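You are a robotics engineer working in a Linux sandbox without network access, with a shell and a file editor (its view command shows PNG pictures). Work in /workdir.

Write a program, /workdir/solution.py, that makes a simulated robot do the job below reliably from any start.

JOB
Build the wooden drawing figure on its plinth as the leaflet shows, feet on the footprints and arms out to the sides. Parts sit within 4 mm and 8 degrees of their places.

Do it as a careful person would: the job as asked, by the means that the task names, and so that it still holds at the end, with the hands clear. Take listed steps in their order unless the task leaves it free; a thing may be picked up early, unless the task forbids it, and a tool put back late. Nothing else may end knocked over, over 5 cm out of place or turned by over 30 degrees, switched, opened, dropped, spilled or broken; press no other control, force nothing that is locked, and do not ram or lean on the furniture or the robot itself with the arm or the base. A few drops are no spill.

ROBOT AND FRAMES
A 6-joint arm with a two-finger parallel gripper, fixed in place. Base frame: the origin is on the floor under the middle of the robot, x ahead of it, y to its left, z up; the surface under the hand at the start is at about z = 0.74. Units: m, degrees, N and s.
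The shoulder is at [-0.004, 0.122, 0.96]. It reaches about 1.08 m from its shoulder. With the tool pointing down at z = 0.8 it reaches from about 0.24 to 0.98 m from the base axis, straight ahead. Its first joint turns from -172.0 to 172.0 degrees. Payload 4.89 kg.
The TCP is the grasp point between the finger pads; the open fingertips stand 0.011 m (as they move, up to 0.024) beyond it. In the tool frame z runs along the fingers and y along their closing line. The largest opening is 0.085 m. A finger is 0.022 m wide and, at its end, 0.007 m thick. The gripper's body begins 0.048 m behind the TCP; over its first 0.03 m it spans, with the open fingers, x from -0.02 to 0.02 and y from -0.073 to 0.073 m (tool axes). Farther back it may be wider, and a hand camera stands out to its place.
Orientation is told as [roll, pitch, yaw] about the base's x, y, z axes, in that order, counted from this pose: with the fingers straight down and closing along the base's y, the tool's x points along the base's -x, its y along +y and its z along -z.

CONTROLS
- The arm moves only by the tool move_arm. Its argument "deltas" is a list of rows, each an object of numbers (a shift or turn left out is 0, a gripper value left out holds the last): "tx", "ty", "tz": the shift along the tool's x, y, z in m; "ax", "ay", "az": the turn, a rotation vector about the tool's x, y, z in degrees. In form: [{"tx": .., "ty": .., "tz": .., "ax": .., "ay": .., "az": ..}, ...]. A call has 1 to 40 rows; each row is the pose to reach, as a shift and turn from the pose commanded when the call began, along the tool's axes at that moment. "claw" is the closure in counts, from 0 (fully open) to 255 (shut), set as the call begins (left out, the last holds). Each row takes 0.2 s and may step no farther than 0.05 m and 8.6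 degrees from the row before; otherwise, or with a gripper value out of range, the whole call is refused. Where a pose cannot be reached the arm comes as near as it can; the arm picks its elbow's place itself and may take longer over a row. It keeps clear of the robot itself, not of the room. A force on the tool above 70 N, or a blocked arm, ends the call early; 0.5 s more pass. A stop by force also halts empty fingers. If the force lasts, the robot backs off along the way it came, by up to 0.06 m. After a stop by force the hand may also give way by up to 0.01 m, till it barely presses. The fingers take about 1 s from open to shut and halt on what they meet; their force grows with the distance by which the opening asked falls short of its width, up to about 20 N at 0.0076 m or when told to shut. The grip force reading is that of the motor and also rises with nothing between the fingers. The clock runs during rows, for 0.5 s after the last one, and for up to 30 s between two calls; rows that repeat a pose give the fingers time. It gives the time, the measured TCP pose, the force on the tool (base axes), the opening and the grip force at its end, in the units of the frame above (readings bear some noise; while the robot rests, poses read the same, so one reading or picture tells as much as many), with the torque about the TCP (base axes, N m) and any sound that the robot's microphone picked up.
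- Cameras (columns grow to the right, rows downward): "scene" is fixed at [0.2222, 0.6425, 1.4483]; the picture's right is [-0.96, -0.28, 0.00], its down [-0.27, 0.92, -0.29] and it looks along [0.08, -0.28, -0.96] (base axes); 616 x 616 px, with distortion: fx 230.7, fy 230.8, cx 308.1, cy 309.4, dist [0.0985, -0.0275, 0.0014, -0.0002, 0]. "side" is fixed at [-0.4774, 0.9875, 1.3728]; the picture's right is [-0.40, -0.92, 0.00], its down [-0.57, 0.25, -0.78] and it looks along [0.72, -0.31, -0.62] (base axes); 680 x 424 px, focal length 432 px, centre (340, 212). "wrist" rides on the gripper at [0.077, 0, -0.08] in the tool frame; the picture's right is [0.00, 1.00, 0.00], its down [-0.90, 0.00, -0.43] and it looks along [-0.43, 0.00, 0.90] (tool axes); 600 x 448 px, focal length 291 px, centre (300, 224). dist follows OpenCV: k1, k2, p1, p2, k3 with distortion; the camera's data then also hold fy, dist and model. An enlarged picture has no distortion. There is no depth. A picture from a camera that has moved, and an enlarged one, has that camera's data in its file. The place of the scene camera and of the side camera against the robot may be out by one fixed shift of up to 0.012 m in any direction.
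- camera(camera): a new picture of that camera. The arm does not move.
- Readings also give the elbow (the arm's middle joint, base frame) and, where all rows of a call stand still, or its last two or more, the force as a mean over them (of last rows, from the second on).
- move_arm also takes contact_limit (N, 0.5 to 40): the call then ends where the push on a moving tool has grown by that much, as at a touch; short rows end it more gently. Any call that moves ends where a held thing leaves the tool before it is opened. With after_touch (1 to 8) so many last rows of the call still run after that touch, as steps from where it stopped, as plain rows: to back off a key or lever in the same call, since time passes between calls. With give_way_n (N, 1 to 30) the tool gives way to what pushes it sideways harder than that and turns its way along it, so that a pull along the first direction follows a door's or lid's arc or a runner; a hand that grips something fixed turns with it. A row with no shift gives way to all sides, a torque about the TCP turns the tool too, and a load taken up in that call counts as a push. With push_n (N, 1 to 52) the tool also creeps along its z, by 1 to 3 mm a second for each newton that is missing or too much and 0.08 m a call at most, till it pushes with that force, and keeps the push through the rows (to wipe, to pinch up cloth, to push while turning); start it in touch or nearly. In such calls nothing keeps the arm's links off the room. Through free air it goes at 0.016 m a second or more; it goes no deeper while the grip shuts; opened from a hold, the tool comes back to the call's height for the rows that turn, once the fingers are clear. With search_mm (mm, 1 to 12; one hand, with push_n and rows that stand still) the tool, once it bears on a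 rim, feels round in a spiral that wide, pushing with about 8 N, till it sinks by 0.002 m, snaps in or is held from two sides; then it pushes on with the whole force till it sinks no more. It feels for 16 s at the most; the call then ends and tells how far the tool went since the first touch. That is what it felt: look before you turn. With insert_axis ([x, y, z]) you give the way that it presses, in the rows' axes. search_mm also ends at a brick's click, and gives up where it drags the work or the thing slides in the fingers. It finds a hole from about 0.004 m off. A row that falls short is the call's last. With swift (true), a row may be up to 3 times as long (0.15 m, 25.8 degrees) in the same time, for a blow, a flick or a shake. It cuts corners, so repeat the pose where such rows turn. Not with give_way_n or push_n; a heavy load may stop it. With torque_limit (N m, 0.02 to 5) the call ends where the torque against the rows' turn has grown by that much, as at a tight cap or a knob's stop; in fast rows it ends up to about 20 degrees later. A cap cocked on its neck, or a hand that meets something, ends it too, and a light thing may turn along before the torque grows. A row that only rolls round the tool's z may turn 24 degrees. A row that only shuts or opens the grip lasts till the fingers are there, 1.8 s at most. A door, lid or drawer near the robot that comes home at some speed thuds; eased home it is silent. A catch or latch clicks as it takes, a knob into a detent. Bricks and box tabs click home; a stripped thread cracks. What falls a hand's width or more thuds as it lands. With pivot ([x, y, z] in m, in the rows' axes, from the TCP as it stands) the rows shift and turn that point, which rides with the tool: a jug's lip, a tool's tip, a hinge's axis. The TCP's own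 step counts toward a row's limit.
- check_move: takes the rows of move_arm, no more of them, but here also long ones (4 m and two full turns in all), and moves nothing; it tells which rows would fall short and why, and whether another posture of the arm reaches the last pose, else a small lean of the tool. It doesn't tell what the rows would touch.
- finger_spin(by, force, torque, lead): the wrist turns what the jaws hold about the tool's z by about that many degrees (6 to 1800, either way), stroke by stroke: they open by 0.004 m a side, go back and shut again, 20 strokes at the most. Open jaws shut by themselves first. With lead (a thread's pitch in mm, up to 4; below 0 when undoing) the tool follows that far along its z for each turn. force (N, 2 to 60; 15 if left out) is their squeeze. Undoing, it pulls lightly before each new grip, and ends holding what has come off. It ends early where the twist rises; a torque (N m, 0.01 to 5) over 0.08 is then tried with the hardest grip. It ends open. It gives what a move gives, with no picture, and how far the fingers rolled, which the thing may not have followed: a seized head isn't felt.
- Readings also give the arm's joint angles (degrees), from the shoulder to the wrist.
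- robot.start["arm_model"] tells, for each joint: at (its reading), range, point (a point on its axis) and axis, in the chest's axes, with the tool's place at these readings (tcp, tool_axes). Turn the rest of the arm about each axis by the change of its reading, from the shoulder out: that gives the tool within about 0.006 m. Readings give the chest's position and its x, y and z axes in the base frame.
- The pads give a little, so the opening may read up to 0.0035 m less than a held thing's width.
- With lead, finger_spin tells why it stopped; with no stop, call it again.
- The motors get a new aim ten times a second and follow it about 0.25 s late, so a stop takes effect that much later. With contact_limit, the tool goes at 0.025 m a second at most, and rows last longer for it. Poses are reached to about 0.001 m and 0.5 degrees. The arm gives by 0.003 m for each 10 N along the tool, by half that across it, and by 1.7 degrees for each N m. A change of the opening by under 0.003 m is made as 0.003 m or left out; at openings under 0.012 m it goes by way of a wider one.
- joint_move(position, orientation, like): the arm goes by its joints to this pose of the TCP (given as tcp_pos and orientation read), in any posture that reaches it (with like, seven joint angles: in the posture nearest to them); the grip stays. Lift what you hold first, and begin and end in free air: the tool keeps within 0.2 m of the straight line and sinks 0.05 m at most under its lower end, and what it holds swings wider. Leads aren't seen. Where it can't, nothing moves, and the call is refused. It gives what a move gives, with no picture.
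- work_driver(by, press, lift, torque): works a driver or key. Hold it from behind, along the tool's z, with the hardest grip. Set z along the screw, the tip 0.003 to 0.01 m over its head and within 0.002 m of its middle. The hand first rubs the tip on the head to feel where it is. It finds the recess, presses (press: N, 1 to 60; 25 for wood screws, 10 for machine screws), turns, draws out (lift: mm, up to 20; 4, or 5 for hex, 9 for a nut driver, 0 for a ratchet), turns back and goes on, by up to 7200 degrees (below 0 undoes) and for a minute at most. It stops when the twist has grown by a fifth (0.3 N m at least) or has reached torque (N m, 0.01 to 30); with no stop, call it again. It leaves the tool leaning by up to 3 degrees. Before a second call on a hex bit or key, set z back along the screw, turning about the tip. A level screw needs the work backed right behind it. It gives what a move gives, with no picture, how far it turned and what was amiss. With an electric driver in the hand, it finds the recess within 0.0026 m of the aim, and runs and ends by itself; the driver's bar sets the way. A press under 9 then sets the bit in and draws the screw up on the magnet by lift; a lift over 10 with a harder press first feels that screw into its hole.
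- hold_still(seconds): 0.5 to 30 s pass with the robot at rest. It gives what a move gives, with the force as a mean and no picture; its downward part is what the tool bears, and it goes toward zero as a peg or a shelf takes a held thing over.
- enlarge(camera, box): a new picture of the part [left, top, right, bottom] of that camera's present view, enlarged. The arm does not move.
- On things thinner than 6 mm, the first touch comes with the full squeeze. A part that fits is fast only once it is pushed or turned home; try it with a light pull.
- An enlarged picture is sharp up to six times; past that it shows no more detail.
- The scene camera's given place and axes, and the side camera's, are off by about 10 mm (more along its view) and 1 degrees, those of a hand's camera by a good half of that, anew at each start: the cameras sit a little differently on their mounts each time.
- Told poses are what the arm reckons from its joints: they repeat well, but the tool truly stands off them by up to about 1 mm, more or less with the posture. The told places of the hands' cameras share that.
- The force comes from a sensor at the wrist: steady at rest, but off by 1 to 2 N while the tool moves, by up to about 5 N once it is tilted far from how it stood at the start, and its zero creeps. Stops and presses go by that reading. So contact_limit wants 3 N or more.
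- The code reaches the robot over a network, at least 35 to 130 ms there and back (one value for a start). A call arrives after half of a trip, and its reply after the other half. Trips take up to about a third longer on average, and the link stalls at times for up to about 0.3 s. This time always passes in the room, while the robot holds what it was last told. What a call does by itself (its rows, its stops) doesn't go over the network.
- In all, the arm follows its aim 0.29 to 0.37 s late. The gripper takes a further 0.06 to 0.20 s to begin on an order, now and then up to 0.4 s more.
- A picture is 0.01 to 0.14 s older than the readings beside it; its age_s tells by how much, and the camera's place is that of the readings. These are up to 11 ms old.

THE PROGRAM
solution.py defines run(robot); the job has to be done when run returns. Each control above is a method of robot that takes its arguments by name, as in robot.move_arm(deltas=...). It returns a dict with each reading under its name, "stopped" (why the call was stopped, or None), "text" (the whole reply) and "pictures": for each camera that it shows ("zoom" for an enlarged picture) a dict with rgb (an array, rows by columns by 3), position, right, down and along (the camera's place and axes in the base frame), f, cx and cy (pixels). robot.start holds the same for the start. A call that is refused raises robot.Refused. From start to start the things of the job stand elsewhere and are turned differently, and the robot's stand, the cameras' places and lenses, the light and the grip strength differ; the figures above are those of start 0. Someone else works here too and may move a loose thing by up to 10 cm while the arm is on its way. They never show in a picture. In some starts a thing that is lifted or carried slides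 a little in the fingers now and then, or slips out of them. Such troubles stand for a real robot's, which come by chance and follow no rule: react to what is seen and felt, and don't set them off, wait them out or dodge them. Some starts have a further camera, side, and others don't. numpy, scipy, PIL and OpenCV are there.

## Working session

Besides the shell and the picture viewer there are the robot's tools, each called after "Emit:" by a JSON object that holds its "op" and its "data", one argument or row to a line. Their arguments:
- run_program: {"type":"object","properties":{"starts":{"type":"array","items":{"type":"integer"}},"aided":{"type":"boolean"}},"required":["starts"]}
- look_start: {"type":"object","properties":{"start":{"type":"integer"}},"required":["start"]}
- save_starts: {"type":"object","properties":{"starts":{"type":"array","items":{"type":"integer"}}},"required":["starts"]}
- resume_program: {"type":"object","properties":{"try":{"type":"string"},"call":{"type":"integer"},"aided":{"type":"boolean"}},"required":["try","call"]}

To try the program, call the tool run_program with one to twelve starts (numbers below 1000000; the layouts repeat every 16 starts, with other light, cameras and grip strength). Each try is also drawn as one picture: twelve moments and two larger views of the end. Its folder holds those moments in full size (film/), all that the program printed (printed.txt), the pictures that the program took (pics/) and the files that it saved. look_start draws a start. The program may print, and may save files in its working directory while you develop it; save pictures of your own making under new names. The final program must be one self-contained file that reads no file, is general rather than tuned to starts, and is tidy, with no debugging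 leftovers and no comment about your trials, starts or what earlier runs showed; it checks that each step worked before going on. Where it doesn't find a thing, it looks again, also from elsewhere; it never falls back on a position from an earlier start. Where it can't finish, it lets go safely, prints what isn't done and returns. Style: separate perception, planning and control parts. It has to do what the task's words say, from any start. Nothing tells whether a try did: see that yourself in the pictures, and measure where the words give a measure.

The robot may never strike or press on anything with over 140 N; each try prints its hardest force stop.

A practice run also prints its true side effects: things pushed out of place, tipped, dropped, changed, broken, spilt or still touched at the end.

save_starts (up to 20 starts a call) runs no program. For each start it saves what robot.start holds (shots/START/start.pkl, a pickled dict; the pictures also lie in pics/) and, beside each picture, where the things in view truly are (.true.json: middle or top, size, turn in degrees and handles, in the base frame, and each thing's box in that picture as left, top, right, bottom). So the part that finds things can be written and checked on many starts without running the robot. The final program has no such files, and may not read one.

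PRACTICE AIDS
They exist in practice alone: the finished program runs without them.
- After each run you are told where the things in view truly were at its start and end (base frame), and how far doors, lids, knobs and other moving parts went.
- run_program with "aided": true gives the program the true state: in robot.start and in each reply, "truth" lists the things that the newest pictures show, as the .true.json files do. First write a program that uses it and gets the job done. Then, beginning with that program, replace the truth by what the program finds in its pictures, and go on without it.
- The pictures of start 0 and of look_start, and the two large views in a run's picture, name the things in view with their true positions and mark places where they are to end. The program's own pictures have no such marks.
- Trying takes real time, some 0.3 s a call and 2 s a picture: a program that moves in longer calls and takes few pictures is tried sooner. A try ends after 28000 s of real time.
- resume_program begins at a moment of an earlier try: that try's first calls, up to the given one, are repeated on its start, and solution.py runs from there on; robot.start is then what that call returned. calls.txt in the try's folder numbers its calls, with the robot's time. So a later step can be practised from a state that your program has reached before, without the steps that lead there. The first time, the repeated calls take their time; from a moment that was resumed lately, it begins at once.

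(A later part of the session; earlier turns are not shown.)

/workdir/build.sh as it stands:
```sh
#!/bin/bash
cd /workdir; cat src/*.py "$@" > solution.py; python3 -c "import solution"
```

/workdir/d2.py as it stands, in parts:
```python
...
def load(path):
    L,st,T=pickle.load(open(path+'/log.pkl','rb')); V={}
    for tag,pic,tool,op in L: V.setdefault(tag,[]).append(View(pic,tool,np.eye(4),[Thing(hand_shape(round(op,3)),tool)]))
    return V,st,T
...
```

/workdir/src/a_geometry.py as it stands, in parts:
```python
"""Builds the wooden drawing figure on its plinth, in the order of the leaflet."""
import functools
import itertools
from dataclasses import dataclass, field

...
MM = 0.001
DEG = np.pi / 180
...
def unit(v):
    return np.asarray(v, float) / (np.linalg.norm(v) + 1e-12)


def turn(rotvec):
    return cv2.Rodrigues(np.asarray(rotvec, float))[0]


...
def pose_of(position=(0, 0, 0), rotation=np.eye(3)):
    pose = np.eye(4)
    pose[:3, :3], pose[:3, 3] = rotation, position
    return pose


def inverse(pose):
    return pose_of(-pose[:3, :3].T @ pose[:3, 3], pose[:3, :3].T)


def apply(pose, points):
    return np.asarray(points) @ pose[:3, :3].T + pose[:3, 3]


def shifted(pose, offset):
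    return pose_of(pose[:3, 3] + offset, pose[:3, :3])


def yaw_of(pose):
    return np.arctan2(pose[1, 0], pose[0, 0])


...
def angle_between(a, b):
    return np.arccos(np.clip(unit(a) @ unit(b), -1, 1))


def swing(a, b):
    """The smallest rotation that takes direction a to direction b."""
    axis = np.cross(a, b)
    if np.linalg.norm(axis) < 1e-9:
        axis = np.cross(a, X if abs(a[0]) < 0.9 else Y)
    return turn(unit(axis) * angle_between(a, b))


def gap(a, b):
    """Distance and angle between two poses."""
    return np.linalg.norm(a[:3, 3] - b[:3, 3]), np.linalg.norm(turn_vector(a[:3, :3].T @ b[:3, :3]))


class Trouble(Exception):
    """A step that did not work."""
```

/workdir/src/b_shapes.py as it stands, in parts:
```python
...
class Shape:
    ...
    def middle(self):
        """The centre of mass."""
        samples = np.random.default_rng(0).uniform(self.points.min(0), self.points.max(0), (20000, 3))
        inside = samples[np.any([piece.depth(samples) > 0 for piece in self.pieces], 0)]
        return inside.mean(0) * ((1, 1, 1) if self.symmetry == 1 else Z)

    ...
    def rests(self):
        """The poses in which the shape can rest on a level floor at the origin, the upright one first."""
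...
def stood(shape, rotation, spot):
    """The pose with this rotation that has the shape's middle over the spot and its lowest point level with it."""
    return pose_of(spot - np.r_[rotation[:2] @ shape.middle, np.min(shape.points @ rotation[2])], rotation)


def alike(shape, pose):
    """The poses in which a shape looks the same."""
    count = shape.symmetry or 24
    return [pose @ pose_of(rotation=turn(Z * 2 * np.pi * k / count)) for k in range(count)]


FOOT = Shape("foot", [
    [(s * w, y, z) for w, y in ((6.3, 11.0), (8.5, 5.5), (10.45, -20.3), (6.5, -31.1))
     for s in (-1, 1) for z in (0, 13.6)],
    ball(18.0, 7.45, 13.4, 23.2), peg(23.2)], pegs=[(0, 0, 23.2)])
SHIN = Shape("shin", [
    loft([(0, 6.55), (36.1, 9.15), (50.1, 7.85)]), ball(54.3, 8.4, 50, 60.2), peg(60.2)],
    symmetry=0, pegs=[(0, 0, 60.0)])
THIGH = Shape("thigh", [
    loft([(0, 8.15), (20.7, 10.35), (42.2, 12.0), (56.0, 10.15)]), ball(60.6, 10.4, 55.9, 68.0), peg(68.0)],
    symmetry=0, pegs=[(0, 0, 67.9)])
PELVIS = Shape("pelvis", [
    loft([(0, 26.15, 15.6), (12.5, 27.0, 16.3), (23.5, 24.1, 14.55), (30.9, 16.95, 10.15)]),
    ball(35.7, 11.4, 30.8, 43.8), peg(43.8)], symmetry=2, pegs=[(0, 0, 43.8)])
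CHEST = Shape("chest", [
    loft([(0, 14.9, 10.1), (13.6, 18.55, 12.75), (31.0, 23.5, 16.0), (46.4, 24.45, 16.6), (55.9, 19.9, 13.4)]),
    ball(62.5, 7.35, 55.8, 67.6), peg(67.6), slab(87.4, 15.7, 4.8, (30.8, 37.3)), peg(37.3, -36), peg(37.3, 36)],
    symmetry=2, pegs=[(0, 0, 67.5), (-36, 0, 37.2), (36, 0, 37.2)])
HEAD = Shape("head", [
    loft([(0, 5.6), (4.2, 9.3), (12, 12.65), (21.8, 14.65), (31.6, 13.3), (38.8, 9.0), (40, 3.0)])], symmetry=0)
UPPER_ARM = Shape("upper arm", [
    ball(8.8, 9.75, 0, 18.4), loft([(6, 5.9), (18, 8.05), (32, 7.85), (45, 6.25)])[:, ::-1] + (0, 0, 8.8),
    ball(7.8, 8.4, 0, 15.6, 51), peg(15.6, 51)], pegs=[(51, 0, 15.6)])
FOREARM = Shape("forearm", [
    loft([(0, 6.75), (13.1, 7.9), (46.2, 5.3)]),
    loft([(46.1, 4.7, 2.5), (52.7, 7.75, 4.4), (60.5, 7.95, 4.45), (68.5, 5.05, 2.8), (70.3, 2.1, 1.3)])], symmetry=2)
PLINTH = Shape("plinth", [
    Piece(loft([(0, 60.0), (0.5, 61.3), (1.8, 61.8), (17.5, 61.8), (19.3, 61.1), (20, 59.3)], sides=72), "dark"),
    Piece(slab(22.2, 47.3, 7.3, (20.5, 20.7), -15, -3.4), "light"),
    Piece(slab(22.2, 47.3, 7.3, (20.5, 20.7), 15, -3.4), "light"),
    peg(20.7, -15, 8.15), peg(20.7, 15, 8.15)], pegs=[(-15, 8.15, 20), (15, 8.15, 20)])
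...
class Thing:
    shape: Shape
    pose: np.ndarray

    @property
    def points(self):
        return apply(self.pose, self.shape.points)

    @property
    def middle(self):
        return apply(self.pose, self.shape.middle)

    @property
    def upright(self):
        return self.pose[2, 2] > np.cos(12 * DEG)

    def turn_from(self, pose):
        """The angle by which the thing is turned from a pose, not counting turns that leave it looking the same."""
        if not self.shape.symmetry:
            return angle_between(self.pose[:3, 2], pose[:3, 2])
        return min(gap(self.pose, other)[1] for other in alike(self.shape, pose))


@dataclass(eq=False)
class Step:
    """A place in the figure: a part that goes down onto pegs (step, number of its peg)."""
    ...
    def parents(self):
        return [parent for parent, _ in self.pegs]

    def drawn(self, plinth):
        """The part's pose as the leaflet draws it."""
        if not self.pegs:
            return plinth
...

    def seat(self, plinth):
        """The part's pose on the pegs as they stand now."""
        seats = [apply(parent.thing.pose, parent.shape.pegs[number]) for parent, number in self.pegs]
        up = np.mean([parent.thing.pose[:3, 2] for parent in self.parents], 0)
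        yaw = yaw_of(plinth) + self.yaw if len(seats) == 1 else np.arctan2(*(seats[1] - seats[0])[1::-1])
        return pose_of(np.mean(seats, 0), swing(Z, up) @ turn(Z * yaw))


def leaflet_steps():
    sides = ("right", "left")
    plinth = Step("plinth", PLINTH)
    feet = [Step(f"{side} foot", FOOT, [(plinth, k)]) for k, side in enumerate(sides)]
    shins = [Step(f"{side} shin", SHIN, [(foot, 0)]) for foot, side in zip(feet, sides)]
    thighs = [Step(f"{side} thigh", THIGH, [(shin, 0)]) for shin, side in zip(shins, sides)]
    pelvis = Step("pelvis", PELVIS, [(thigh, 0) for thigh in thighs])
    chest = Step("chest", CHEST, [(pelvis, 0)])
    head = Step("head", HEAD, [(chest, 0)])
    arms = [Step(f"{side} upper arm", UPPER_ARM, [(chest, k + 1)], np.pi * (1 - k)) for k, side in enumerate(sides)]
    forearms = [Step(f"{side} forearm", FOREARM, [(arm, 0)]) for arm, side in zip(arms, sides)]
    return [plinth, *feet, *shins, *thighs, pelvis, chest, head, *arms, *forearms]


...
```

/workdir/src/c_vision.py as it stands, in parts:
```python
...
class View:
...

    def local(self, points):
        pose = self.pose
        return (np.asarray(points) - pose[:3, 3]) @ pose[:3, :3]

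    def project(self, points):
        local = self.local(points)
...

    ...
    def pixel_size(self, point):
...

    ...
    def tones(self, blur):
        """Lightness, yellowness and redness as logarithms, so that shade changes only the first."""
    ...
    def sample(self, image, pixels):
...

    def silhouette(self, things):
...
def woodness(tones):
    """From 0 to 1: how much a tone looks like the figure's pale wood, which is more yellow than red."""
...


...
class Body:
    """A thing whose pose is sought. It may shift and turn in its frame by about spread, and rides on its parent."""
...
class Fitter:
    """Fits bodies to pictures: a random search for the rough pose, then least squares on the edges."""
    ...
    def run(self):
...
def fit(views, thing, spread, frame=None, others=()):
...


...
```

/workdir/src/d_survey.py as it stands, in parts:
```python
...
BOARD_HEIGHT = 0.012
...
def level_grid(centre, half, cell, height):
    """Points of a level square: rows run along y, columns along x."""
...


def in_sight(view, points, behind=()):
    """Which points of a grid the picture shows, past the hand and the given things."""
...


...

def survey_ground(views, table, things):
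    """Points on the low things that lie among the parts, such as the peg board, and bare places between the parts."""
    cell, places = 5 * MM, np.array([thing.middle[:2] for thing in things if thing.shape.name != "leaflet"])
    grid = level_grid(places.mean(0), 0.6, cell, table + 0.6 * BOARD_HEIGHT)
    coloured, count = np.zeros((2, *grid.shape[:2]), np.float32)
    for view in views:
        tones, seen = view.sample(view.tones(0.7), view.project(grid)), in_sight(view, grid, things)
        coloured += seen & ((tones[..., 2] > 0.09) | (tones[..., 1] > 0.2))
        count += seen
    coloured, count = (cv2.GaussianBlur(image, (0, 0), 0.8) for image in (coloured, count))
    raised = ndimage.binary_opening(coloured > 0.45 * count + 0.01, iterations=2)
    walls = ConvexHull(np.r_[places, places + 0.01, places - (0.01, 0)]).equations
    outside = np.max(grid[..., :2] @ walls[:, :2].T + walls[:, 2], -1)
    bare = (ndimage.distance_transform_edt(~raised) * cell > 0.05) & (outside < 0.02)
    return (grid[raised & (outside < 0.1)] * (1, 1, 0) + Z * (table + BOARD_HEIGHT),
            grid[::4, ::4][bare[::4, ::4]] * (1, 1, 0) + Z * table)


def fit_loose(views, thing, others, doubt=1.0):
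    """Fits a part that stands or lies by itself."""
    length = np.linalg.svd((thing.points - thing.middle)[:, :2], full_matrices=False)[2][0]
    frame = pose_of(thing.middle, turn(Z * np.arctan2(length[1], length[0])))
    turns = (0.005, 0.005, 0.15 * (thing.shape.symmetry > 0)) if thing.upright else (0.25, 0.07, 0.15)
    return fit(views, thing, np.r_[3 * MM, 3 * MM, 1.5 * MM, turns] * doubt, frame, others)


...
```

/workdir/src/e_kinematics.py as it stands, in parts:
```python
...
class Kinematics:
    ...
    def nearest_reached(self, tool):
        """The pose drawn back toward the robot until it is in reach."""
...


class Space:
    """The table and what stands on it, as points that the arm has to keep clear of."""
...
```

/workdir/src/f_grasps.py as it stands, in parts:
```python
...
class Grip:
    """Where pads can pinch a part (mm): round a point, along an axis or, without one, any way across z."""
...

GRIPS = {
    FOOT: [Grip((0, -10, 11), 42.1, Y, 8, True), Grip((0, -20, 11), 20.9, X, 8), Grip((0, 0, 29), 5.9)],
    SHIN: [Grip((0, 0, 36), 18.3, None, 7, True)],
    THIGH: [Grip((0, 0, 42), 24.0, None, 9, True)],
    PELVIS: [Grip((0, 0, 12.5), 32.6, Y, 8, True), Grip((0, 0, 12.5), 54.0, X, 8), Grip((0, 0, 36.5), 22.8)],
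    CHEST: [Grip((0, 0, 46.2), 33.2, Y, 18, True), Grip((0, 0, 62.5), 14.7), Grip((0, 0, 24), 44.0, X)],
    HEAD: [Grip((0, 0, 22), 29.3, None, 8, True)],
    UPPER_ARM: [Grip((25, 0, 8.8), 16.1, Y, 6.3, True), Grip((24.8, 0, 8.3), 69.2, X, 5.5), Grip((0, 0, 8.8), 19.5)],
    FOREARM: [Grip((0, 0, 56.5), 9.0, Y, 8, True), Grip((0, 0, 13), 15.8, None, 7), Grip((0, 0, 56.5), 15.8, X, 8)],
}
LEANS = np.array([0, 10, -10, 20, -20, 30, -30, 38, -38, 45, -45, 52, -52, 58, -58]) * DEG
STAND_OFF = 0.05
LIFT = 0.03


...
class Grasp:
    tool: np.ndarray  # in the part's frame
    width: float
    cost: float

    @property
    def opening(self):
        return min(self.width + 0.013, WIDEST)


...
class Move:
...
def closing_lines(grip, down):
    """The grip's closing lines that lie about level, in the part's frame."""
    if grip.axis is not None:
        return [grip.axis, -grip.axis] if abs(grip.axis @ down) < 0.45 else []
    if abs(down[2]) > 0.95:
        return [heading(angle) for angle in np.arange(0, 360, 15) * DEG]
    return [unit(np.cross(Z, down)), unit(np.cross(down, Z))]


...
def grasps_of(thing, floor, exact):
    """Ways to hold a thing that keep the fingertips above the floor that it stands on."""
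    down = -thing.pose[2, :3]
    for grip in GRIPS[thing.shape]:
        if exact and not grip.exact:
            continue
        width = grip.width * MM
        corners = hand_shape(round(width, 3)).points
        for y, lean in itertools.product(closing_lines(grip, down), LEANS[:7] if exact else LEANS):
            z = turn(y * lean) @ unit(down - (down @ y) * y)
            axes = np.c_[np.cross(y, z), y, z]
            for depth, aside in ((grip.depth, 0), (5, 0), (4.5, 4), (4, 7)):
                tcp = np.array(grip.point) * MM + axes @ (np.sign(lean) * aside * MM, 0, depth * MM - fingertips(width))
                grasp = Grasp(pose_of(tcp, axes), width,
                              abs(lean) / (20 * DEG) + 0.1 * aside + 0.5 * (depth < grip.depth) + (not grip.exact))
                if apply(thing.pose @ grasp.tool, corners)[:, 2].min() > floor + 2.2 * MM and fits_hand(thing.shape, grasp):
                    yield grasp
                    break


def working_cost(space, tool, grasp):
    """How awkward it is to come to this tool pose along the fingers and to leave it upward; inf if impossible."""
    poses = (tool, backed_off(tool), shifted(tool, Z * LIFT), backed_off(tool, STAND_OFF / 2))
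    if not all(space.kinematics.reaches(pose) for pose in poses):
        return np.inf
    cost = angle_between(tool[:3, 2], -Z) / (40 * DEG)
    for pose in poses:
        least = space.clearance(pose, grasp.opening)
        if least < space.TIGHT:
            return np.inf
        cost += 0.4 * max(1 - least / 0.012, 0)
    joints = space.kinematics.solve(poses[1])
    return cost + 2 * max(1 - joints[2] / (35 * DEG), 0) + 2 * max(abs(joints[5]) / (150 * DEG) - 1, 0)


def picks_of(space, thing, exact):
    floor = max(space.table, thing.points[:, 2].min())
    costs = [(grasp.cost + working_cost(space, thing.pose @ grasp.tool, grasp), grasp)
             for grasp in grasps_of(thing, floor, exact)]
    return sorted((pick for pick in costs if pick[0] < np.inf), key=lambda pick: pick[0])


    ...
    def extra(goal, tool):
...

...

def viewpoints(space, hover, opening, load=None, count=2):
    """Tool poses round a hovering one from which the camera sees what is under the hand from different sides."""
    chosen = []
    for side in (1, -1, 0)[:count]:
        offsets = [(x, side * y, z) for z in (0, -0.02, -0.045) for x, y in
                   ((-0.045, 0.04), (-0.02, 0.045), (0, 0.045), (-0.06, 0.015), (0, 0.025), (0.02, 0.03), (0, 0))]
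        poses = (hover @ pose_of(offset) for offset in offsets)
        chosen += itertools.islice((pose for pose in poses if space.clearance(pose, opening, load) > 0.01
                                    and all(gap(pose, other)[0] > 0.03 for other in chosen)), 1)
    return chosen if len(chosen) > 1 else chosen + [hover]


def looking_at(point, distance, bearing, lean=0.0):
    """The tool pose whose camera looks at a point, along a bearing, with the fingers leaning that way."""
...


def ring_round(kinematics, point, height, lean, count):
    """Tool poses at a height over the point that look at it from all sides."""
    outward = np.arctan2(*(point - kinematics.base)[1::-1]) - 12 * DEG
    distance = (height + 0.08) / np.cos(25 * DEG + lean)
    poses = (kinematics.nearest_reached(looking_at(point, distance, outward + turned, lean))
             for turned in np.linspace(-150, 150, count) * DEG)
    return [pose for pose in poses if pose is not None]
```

```bash
cd /workdir && python3 - <<'E'
p='src/d_survey.py'; s=open(p).read()
a=s.index('def survey_ground'); b=s.index('def fit_loose')
s=s[:a]+'''def survey_ground(views, table, parts, things):
    """Points on the low things that lie among the parts, such as the peg board, and bare places on the table."""
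    cell, places = 5 * MM, np.array([part.middle[:2] for part in parts])
    grid = level_grid(places.mean(0), 0.6, cell, table + 0.6 * BOARD_HEIGHT)
    coloured, lit, count = np.zeros((3, *grid.shape[:2]), np.float32)
    for view in views:
        light, yellow, red = np.moveaxis(view.sample(view.tones(0.7), view.project(grid)), -1, 0)
        seen = in_sight(view, grid, things)
        coloured += seen & ((red > 0.09) | (yellow > 0.2))
        lit += seen & (np.abs(red) < 0.06) & (np.abs(yellow) < 0.1) & (light > -0.3)
        count += seen
    raised = ndimage.binary_opening(ndimage.gaussian_filter(coloured - 0.45 * count, 0.8) > 0.01, iterations=2)
    walls = ConvexHull(np.r_[places, places + 0.01, places - (0.01, 0)]).equations
    outside = np.max(grid[..., :2] @ walls[:, :2].T + walls[:, 2], -1)
    clean = ndimage.binary_closing((lit > np.maximum(0.4 * count, 1)) | (outside < 0), iterations=3) & ~raised
    bare = (ndimage.distance_transform_edt(clean) * cell > 0.05) & (outside < 0.16)
    return (grid[raised & (outside < 0.1)] * (1, 1, 0) + Z * (table + BOARD_HEIGHT),
            grid[::4, ::4][bare[::4, ::4]] * (1, 1, 0) + Z * table)


'''+s[b:]
s+='''def stray_wood(view, things, point):
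    """Whether the picture shows wood near a point of the table that none of the things accounts for."""
    size = view.pixel_size(point)
    known = cv2.distanceTransform(1 - view.silhouette([*things, *view.screens]), cv2.DIST_L2, 3) * size < 6 * MM
    stray = ndimage.binary_opening((woodness(view.tones(1)) > 0.7) & ~known, iterations=int(4.5 * MM / size) + 1)
    rays = view.rays(np.argwhere(stray)[:, ::-1])
    hits = view.pose[:3, 3] + rays * ((point[2] - view.pose[2, 3]) / np.minimum(rays[:, 2:], -0.01))
    return np.sum(np.linalg.norm(hits - point, axis=1) < 0.09) * size ** 2 > 200 * MM ** 2


def fit_held(views, load):
    """The held part's pose in the tool frame, and whether it sits in the fingers as it was taken."""
    views = [view.from_tool() for view in views]
    pads, spin = pose_of(Z * 0.015), 0.05 * (load.shape.symmetry > 0)
    tight = fit(views, load, [0.3 * MM, 0.7 * MM, 0.4 * MM, 0.025, 0.007, spin], pads)
    loose = fit(views, load, [3 * MM, 1 * MM, 4 * MM, 0.03, 0.1, spin], pads)
    socket, seen = tight.pose[:3, 3], loose.pose[:3, 3]
    aside = np.linalg.norm(np.cross(seen - socket, unit(socket - views[0].pose[:3, 3])))
    if loose.length > 1.03 * tight.length and (aside > 1.0 * MM or abs(loose.state[4]) > 3 * DEG):
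        return loose, False
    return tight, tight.support > 0.6


def fit_figure(views, steps, others):
    """Fits parts of the figure, each riding on the one that bears it, and moves their things to the poses found."""
    bodies = {}
    for step in steps:
        parent, spin = bodies.get(step.parents[0]) if step.pegs else None, 0.05 * (step.shape.symmetry > 0)
        if step.pegs:
            error = step.socket - step.thing.pose[:3, 3]
            step.thing.pose = shifted(step.thing.pose, error if parent else error * Z)
        shift = (0.5, 0.5, 0.4) if parent else (1.5, 1.5, 0.8)
        bodies[step] = Body(step.thing, np.r_[np.array(shift) * MM, step.play, step.play, spin], parent=parent)
    Fitter(views, list(bodies.values()), [thing for thing in others if all(thing is not s.thing for s in steps)]).run()
    for step, body in bodies.items():
        if body.length < 0.015 or body.support < 0.45:
            body.state = np.zeros(6)
        step.thing.pose = body.pose
    return bodies


'''
open(p,'w').write(s)

p='src/c_vision.py'; s=open(p).read()
s=s.replace('''    def local(self, points):
        pose = self.pose''','''    def from_tool(self):
        """The same picture with the tool at the origin, past the bare hand."""
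        view = copy.copy(self)
        view.tool, view.screens = np.eye(4), [Thing(self.screens[0].shape, np.eye(4))]
        return view

    def local(self, points):
        pose = self.pose''',1)
open(p,'w').write(s)
p='src/a_geometry.py'; s=open(p).read()
s=s.replace('import functools','import copy\nimport functools',1).replace('from dataclasses','from collections import Counter\nfrom dataclasses',1)
open(p,'w').write(s)

p='src/b_shapes.py'; s=open(p).read()
a=s.index('    def seat(self, plinth):'); b=s.index('def leaflet_steps')
s=s[:a]+'''    @property
    def socket(self):
        """Where the part's origin belongs, on the pegs as they stand now."""
        return np.mean([apply(parent.thing.pose, parent.shape.pegs[number]) for parent, number in self.pegs], 0)

    @property
    def play(self):
        """About how far the part may lean on its peg (radians): the arms' weight tips the parts from the chest up."""
        return {PLINTH: 0.001, FOOT: 0.003, SHIN: 0.008, THIGH: 0.01, PELVIS: 0.01, HEAD: 0.02}.get(self.shape, 0.07)

    def seat(self, plinth):
        """The part's pose on the pegs as they stand now."""
        up = np.mean([parent.thing.pose[:3, 2] for parent in self.parents], 0)
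        yaw = yaw_of(plinth) + self.yaw
        if len(self.pegs) == 2:
            first, second = (apply(parent.thing.pose, parent.shape.pegs[number]) for parent, number in self.pegs)
            yaw = np.arctan2(*(second - first)[1::-1])
        return pose_of(self.socket, swing(Z, up) @ turn(Z * yaw))


'''+s[b:]
open(p,'w').write(s)

p='src/f_grasps.py'; s=open(p).read()
a=s.index('GRIPS = {'); b=s.index('STAND_OFF =')
s=s[:a]+'''GRIPS = {
    FOOT: [Grip((0, -10, 11), 42.1, Y, 8, True), Grip((0, -20, 11), 20.9, X, 8)],
    SHIN: [Grip((0, 0, 36), 18.3, None, 7, True), Grip((0, 0, 35.1), 70.3, Z, 5)],
    THIGH: [Grip((0, 0, 42), 24.0, None, 9, True), Grip((0, 0, 39), 78.1, Z, 5)],
    PELVIS: [Grip((0, 0, 12.5), 32.6, Y, 8, True), Grip((0, 0, 12.5), 54.0, X, 8), Grip((0, 0, 36.5), 22.8)],
    CHEST: [Grip((0, 0, 46.2), 33.2, Y, 18, True), Grip((0, 0, 24), 44.0, X), Grip((0, 0, 62.5), 14.7),
            Grip((0, 0, 38.8), 77.7, Z, 5)],
    HEAD: [Grip((0, 0, 22), 29.3, None, 8, True), Grip((0, 0, 20), 40.0, Z, 5)],
    UPPER_ARM: [Grip((25, 0, 8.8), 16.1, Y, 6.3, True), Grip((24.8, 0, 8.3), 69.2, X, 5.5)],
    FOREARM: [Grip((0, 0, 56.5), 9.0, Y, 8, True), Grip((0, 0, 13), 15.8, None, 7, True),
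              Grip((0, 0, 35.1), 70.3, Z, 4)],
}
LEANS = np.outer([0, 10, 20, 30, 38, 45, 52, 58, 64, 70], (1, -1)).ravel()[1:] * DEG
'''+s[b:]
s=s.replace('''    for grip in GRIPS[thing.shape]:
        if exact''','''    for rank, grip in enumerate(GRIPS[thing.shape]):
        if exact''').replace("0.5 * (depth < grip.depth) + (not grip.exact))","0.5 * (depth < grip.depth) + 1.3 * rank)")
s=s.replace('''    if grip.axis is not None:
        return [grip.axis, -grip.axis] if abs(grip.axis @ down) < 0.45 else []''','''    if grip.axis is not None:
        return [grip.axis, -grip.axis] if abs(grip.axis @ down) < 0.25 else []''')
a=s.index('def picks_of'); b=s.index('def viewpoints')
s=s[:a]+'''def picks_of(space, thing, exact, like=None):
    """The grasps that the arm can take the thing with and their costs, the cheapest first; like favours a tool pose."""
    picks = []
    for grasp in grasps_of(thing, max(space.table, thing.points[:, 2].min()), exact):
        tool = thing.pose @ grasp.tool
        picks.append((grasp.cost + working_cost(space, tool, grasp) + (like is not None and gap(like, tool)[1]), grasp))
    return sorted((pick for pick in picks if pick[0] < np.inf), key=lambda pick: pick[0])


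def best_move(space, thing, picks, goals, extra=lambda goal, tool: 0.0):
    """The cheapest way to take the thing to one of the goals in one grasp, or None."""
    options = [(cost + extra(goal, tool), angle_between(tool[:3, 2], -Z) * LEAN_COST, grasp, goal, tool)
               for cost, grasp in picks for goal in goals for tool in [goal @ grasp.tool] if tool[2, 2] < -0.3]
    best = Move(thing, None, None, np.inf)
    for cost, least, grasp, goal, tool in sorted(options, key=lambda option: option[0] + option[1]):
        if cost + least >= best.cost - 0.02:
            break
        cost += working_cost(space, tool, grasp)
        if cost < best.cost:
            best = Move(thing, grasp, goal, cost)
    return best if best.grasp else None


'''+s[b:]
s=s.replace("cost = angle_between(tool[:3, 2], -Z) / (40 * DEG)","cost = angle_between(tool[:3, 2], -Z) * LEAN_COST").replace("STAND_OFF = 0.05","LEAN_COST = 1 / (40 * DEG)\nSTAND_OFF = 0.05")
s=s.replace('''    cost: float


def backed_off''','''    cost: float
    step: Step = None  # the step that the move does; without one it sets the part down on the table


def backed_off''')
s=s.replace('''def ring_round(kinematics, point, height, lean, count):
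    """Tool poses at a height over the point that look at it from all sides."""
    outward = np.arctan2(*(point - kinematics.base)[1::-1]) - 12 * DEG
    distance = (height + 0.08) / np.cos(25 * DEG + lean)
    poses = (kinematics.nearest_reached(looking_at(point, distance, outward + turned, lean))
             for turned in np.linspace(-150, 150, count) * DEG)
    return [pose for pose in poses if pose is not None]
''','''def outward_bearing(kinematics, point):
    """The bearing of the camera's view of a point when the wrist is not rolled."""
    return np.arctan2(*(point - kinematics.base)[1::-1]) - 12 * DEG


def ring_round(kinematics, point, height, count):
    """Tool poses at a height over the point that look at it from all sides."""
    poses = []
    for turned, lean in zip(np.linspace(-150, 150, count) * DEG, itertools.cycle((3 * DEG, 13 * DEG))):
        pose = looking_at(point, (height + 0.08) / np.cos(25 * DEG + lean), outward_bearing(kinematics, point) + turned, lean)
        poses.append(kinematics.nearest_reached(pose_of((*pose[:2, 3], point[2] + height), pose[:3, :3])))
    return [pose for pose in poses if pose is not None]
''')
open(p,'w').write(s)
E
cat > src/f_plan.py <<'E'
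# ======================================================================================
# Planning, part 3: what is known of the table, and which move comes next
# ======================================================================================

class World:
    def __init__(self, kinematics):
        self.kinematics = kinematics
        self.table = 0.74  # as the task tells it, until it is measured
        self.steps, self.loose, self.leaflet = leaflet_steps(), [], []
        self.fixed, self.spots = np.zeros((2, 0, 3))

    @property
    def plinth(self):
        return self.steps[0].thing.pose

    @property
    def figure(self):
        return [step.thing for step in self.steps if step.thing]

    @property
    def open_steps(self):
        return [step for step in self.steps if not step.thing]

    @property
    def missing(self):
        """The shapes of the parts that are still needed and whose places aren't known."""
        wanted = Counter(step.shape for step in self.open_steps) - Counter(thing.shape for thing in self.loose)
        return list(wanted.elements())

    def things(self, *but):
        return [thing for thing in self.figure + self.loose if thing not in but]

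    def space(self, *but):
        return Space(self.kinematics, self.table, self.fixed, self.things(*but))

    def wary_space(self, *but, turn_of=None):
        """The space for work on the table, with a wide berth round the figure; with turn_of, as it will be at that step."""
        earlier = self.steps[:self.steps.index(turn_of)] if turn_of else []
        figure = self.figure + [Thing(step.shape, step.drawn(self.plinth)) for step in earlier if not step.thing]
        loose = [thing for thing in self.loose if all(step.shape is not thing.shape for step in earlier)]
        skin = np.concatenate([apply(thing.pose, thing.shape.skin(8 * MM)) for thing in figure if thing not in but])
        berth = [skin[skin[:, 2] > self.table + 0.09] + 0.014 * way for way in (X, -X, Y, -Y, Z)]
        return Space(self.kinematics, self.table, np.concatenate([self.fixed, *berth]),
                     [thing for thing in figure + loose if thing not in but])

    def borne_by(self, step):
        """The parts in place that rest on this step's part, directly or not, in the order of the leaflet."""
        borne = []
        for other in self.steps:
            if other.thing and any(parent is step or parent in borne for parent in other.parents):
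                borne.append(other)
        return borne

    def linked(self, step):
        """The parts in place that lean together with this step's part."""
        chest = next(other for other in self.steps if other.shape is CHEST)
        upper = [chest, *self.borne_by(chest)]
        return upper if step in upper else [step]


class Planner:
    def __init__(self, world):
        self.world = world
        self.within_reach = {}  # parts that the growing figure won't wall in, with the poses that this holds for

    def next_move(self, step):
        """The move that does the step, or else one that prepares it."""
        things = [thing for thing in self.world.loose if thing.shape is step.shape]
        for plan in (self.fitting, self.staging, self.clearing):
            moves = [move for move in (plan(thing, step) for thing in things) if move]
            if moves:
                return min(moves, key=lambda move: move.cost)
        raise Trouble(f"there is no way to take a {step.shape.name} to its place")

    def early_move(self, step):
        """A move that brings out a part before the figure walls it in, or None."""
        for thing in self.world.loose:
            if thing.shape is not step.shape and gap(self.within_reach.get(thing, np.eye(4)), thing.pose)[0] > 0.005:
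                picks = picks_of(self.world.wary_space(thing, turn_of=self.last_turn(thing)), thing, True)
                if picks and picks[0][0] < 2.5:
                    self.within_reach[thing] = thing.pose
                elif move := self.staging(thing):
                    return move
        return None

    def again(self, move, like):
        """The move planned anew for its part's present pose, with the tool as near as may be to the given pose."""
        move = (self.fitting if move.step else self.staging)(move.thing, move.step, like)
        if move is None:
            raise Trouble("the part can't be taken as planned")
        return move

    def last_turn(self, thing):
        return [step for step in self.world.steps if step.shape is thing.shape][-1]

    def fitting(self, thing, step, like=None):
        """The best way to take an upright part straight to its seat, with the camera on the seat's side of the figure."""
        if not thing.upright:
            return None
        plinth = self.world.plinth
        side = np.clip(apply(inverse(plinth), step.drawn(plinth)[:3, 3])[0] / 0.01, -1, 1)

        def blindness(_, tool):
            facing = tool[:3, 0] @ plinth[:3, 0]
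            return 0.4 * (1 - (facing * side if abs(side) > 0.5 else abs(facing)))

        move = best_move(self.world.space(thing), thing, picks_of(self.world.wary_space(thing), thing, True, like),
                         alike(thing.shape, step.seat(plinth)), blindness)
        return move and replace(move, step=step)

    def staging(self, thing, _=None, like=None):
        """The best way to set a part down in the open: upright, or else as near to it as can be."""
        space = self.world.wary_space(thing)
        return self.setting_down(space, thing, picks_of(space, thing, False, like))

    def setting_down(self, space, thing, picks):
        spots = self.open_spots(thing) if picks else []
        for stage, rotations in enumerate(ways_up(thing)):
            moves = []
            for rank, spot in enumerate(spots):
                goals = [stood(thing.shape, turn(Z * yaw) @ rotation, spot)
                         for rotation in rotations for yaw in np.arange(0, 360, 20) * DEG]
                move = best_move(space, thing, picks, goals)
                moves += [replace(move, cost=move.cost + 0.15 * rank + 3 * stage)] if move else []
                if len(moves) > 1:
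                    break
            if moves:
                return min(moves, key=lambda move: move.cost)
        return None

    def clearing(self, thing, _=None):
        """A move that takes a neighbour out of the way of a part that can't be grasped."""
        near = [other for other in self.world.loose if other is not thing and gap(other.pose, thing.pose)[0] < 0.16]
        for other in sorted(near, key=lambda other: gap(other.pose, thing.pose)[0]):
            if picks_of(self.world.wary_space(thing, other), thing, False) and (move := self.staging(other)):
                return move
        return None

    def open_spots(self, thing):
        """A few places on the table with much room round them and within easy reach, the best first."""
        world = self.world
        taken = np.concatenate([world.fixed, *(other.points for other in world.things(thing))])
        room = cKDTree(taken[:, :2]).query(world.spots[:, :2])[0]
        radius, from_figure, way = (np.linalg.norm(world.spots[:, :2] - point[:2], axis=1)
                                    for point in (world.kinematics.base, world.plinth[:3, 3], thing.middle))
        merit = np.minimum(room, 0.13) - 0.5 * np.maximum(np.abs(radius - 0.6) - 0.1, 0) - 0.08 * way
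        merit[(room < 0.055) | (from_figure < 0.17) | (way < 0.04)] = -np.inf
        chosen = []
        for index in np.argsort(-merit)[:np.isfinite(merit).sum()]:
            if len(chosen) < 7 and all(np.linalg.norm(world.spots[index] - spot) > 0.07 for spot in chosen):
                chosen.append(world.spots[index])
        return chosen


def ways_up(thing):
    """Groups of rotations to set a part down in, the most wanted first."""
    shape, down = thing.shape, -thing.pose[2, :3]
    yield [np.eye(3)]
    if thing.upright:
        return
    axis = unit(np.cross(-Z, down))
    tilts = [turn(axis * angle) @ -Z for angle in np.arange(0, 50, 2) * DEG]
    rises = np.diff(np.max((shape.points - shape.middle) @ np.transpose(tilts), 0))
    tipping = np.argmax(np.r_[rises, -1] <= 0)
    if tipping > 8:
        for share in (0.3, 0.6):
            yield [swing(tilts[int(share * tipping)], -Z)]
    nearer = [rest[:3, :3] for rest in shape.rests[1:] if angle_between(rest[2, :3], Z) < angle_between(down, -Z) - 40 * DEG]
    if nearer:
        yield [rest @ spin[:3, :3] for rest in nearer for spin in alike(shape, np.eye(4))[::2]]
    yield [thing.pose[:3, :3]]


E
sed -i 's/from dataclasses import dataclass, field/from dataclasses import dataclass, field, replace/' src/a_geometry.py; ./build.sh; ls src
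```

```text
a_geometry.py
b_shapes.py
c_vision.py
d_survey.py
e_kinematics.py
f_grasps.py
f_plan.py
g_arm.py
```

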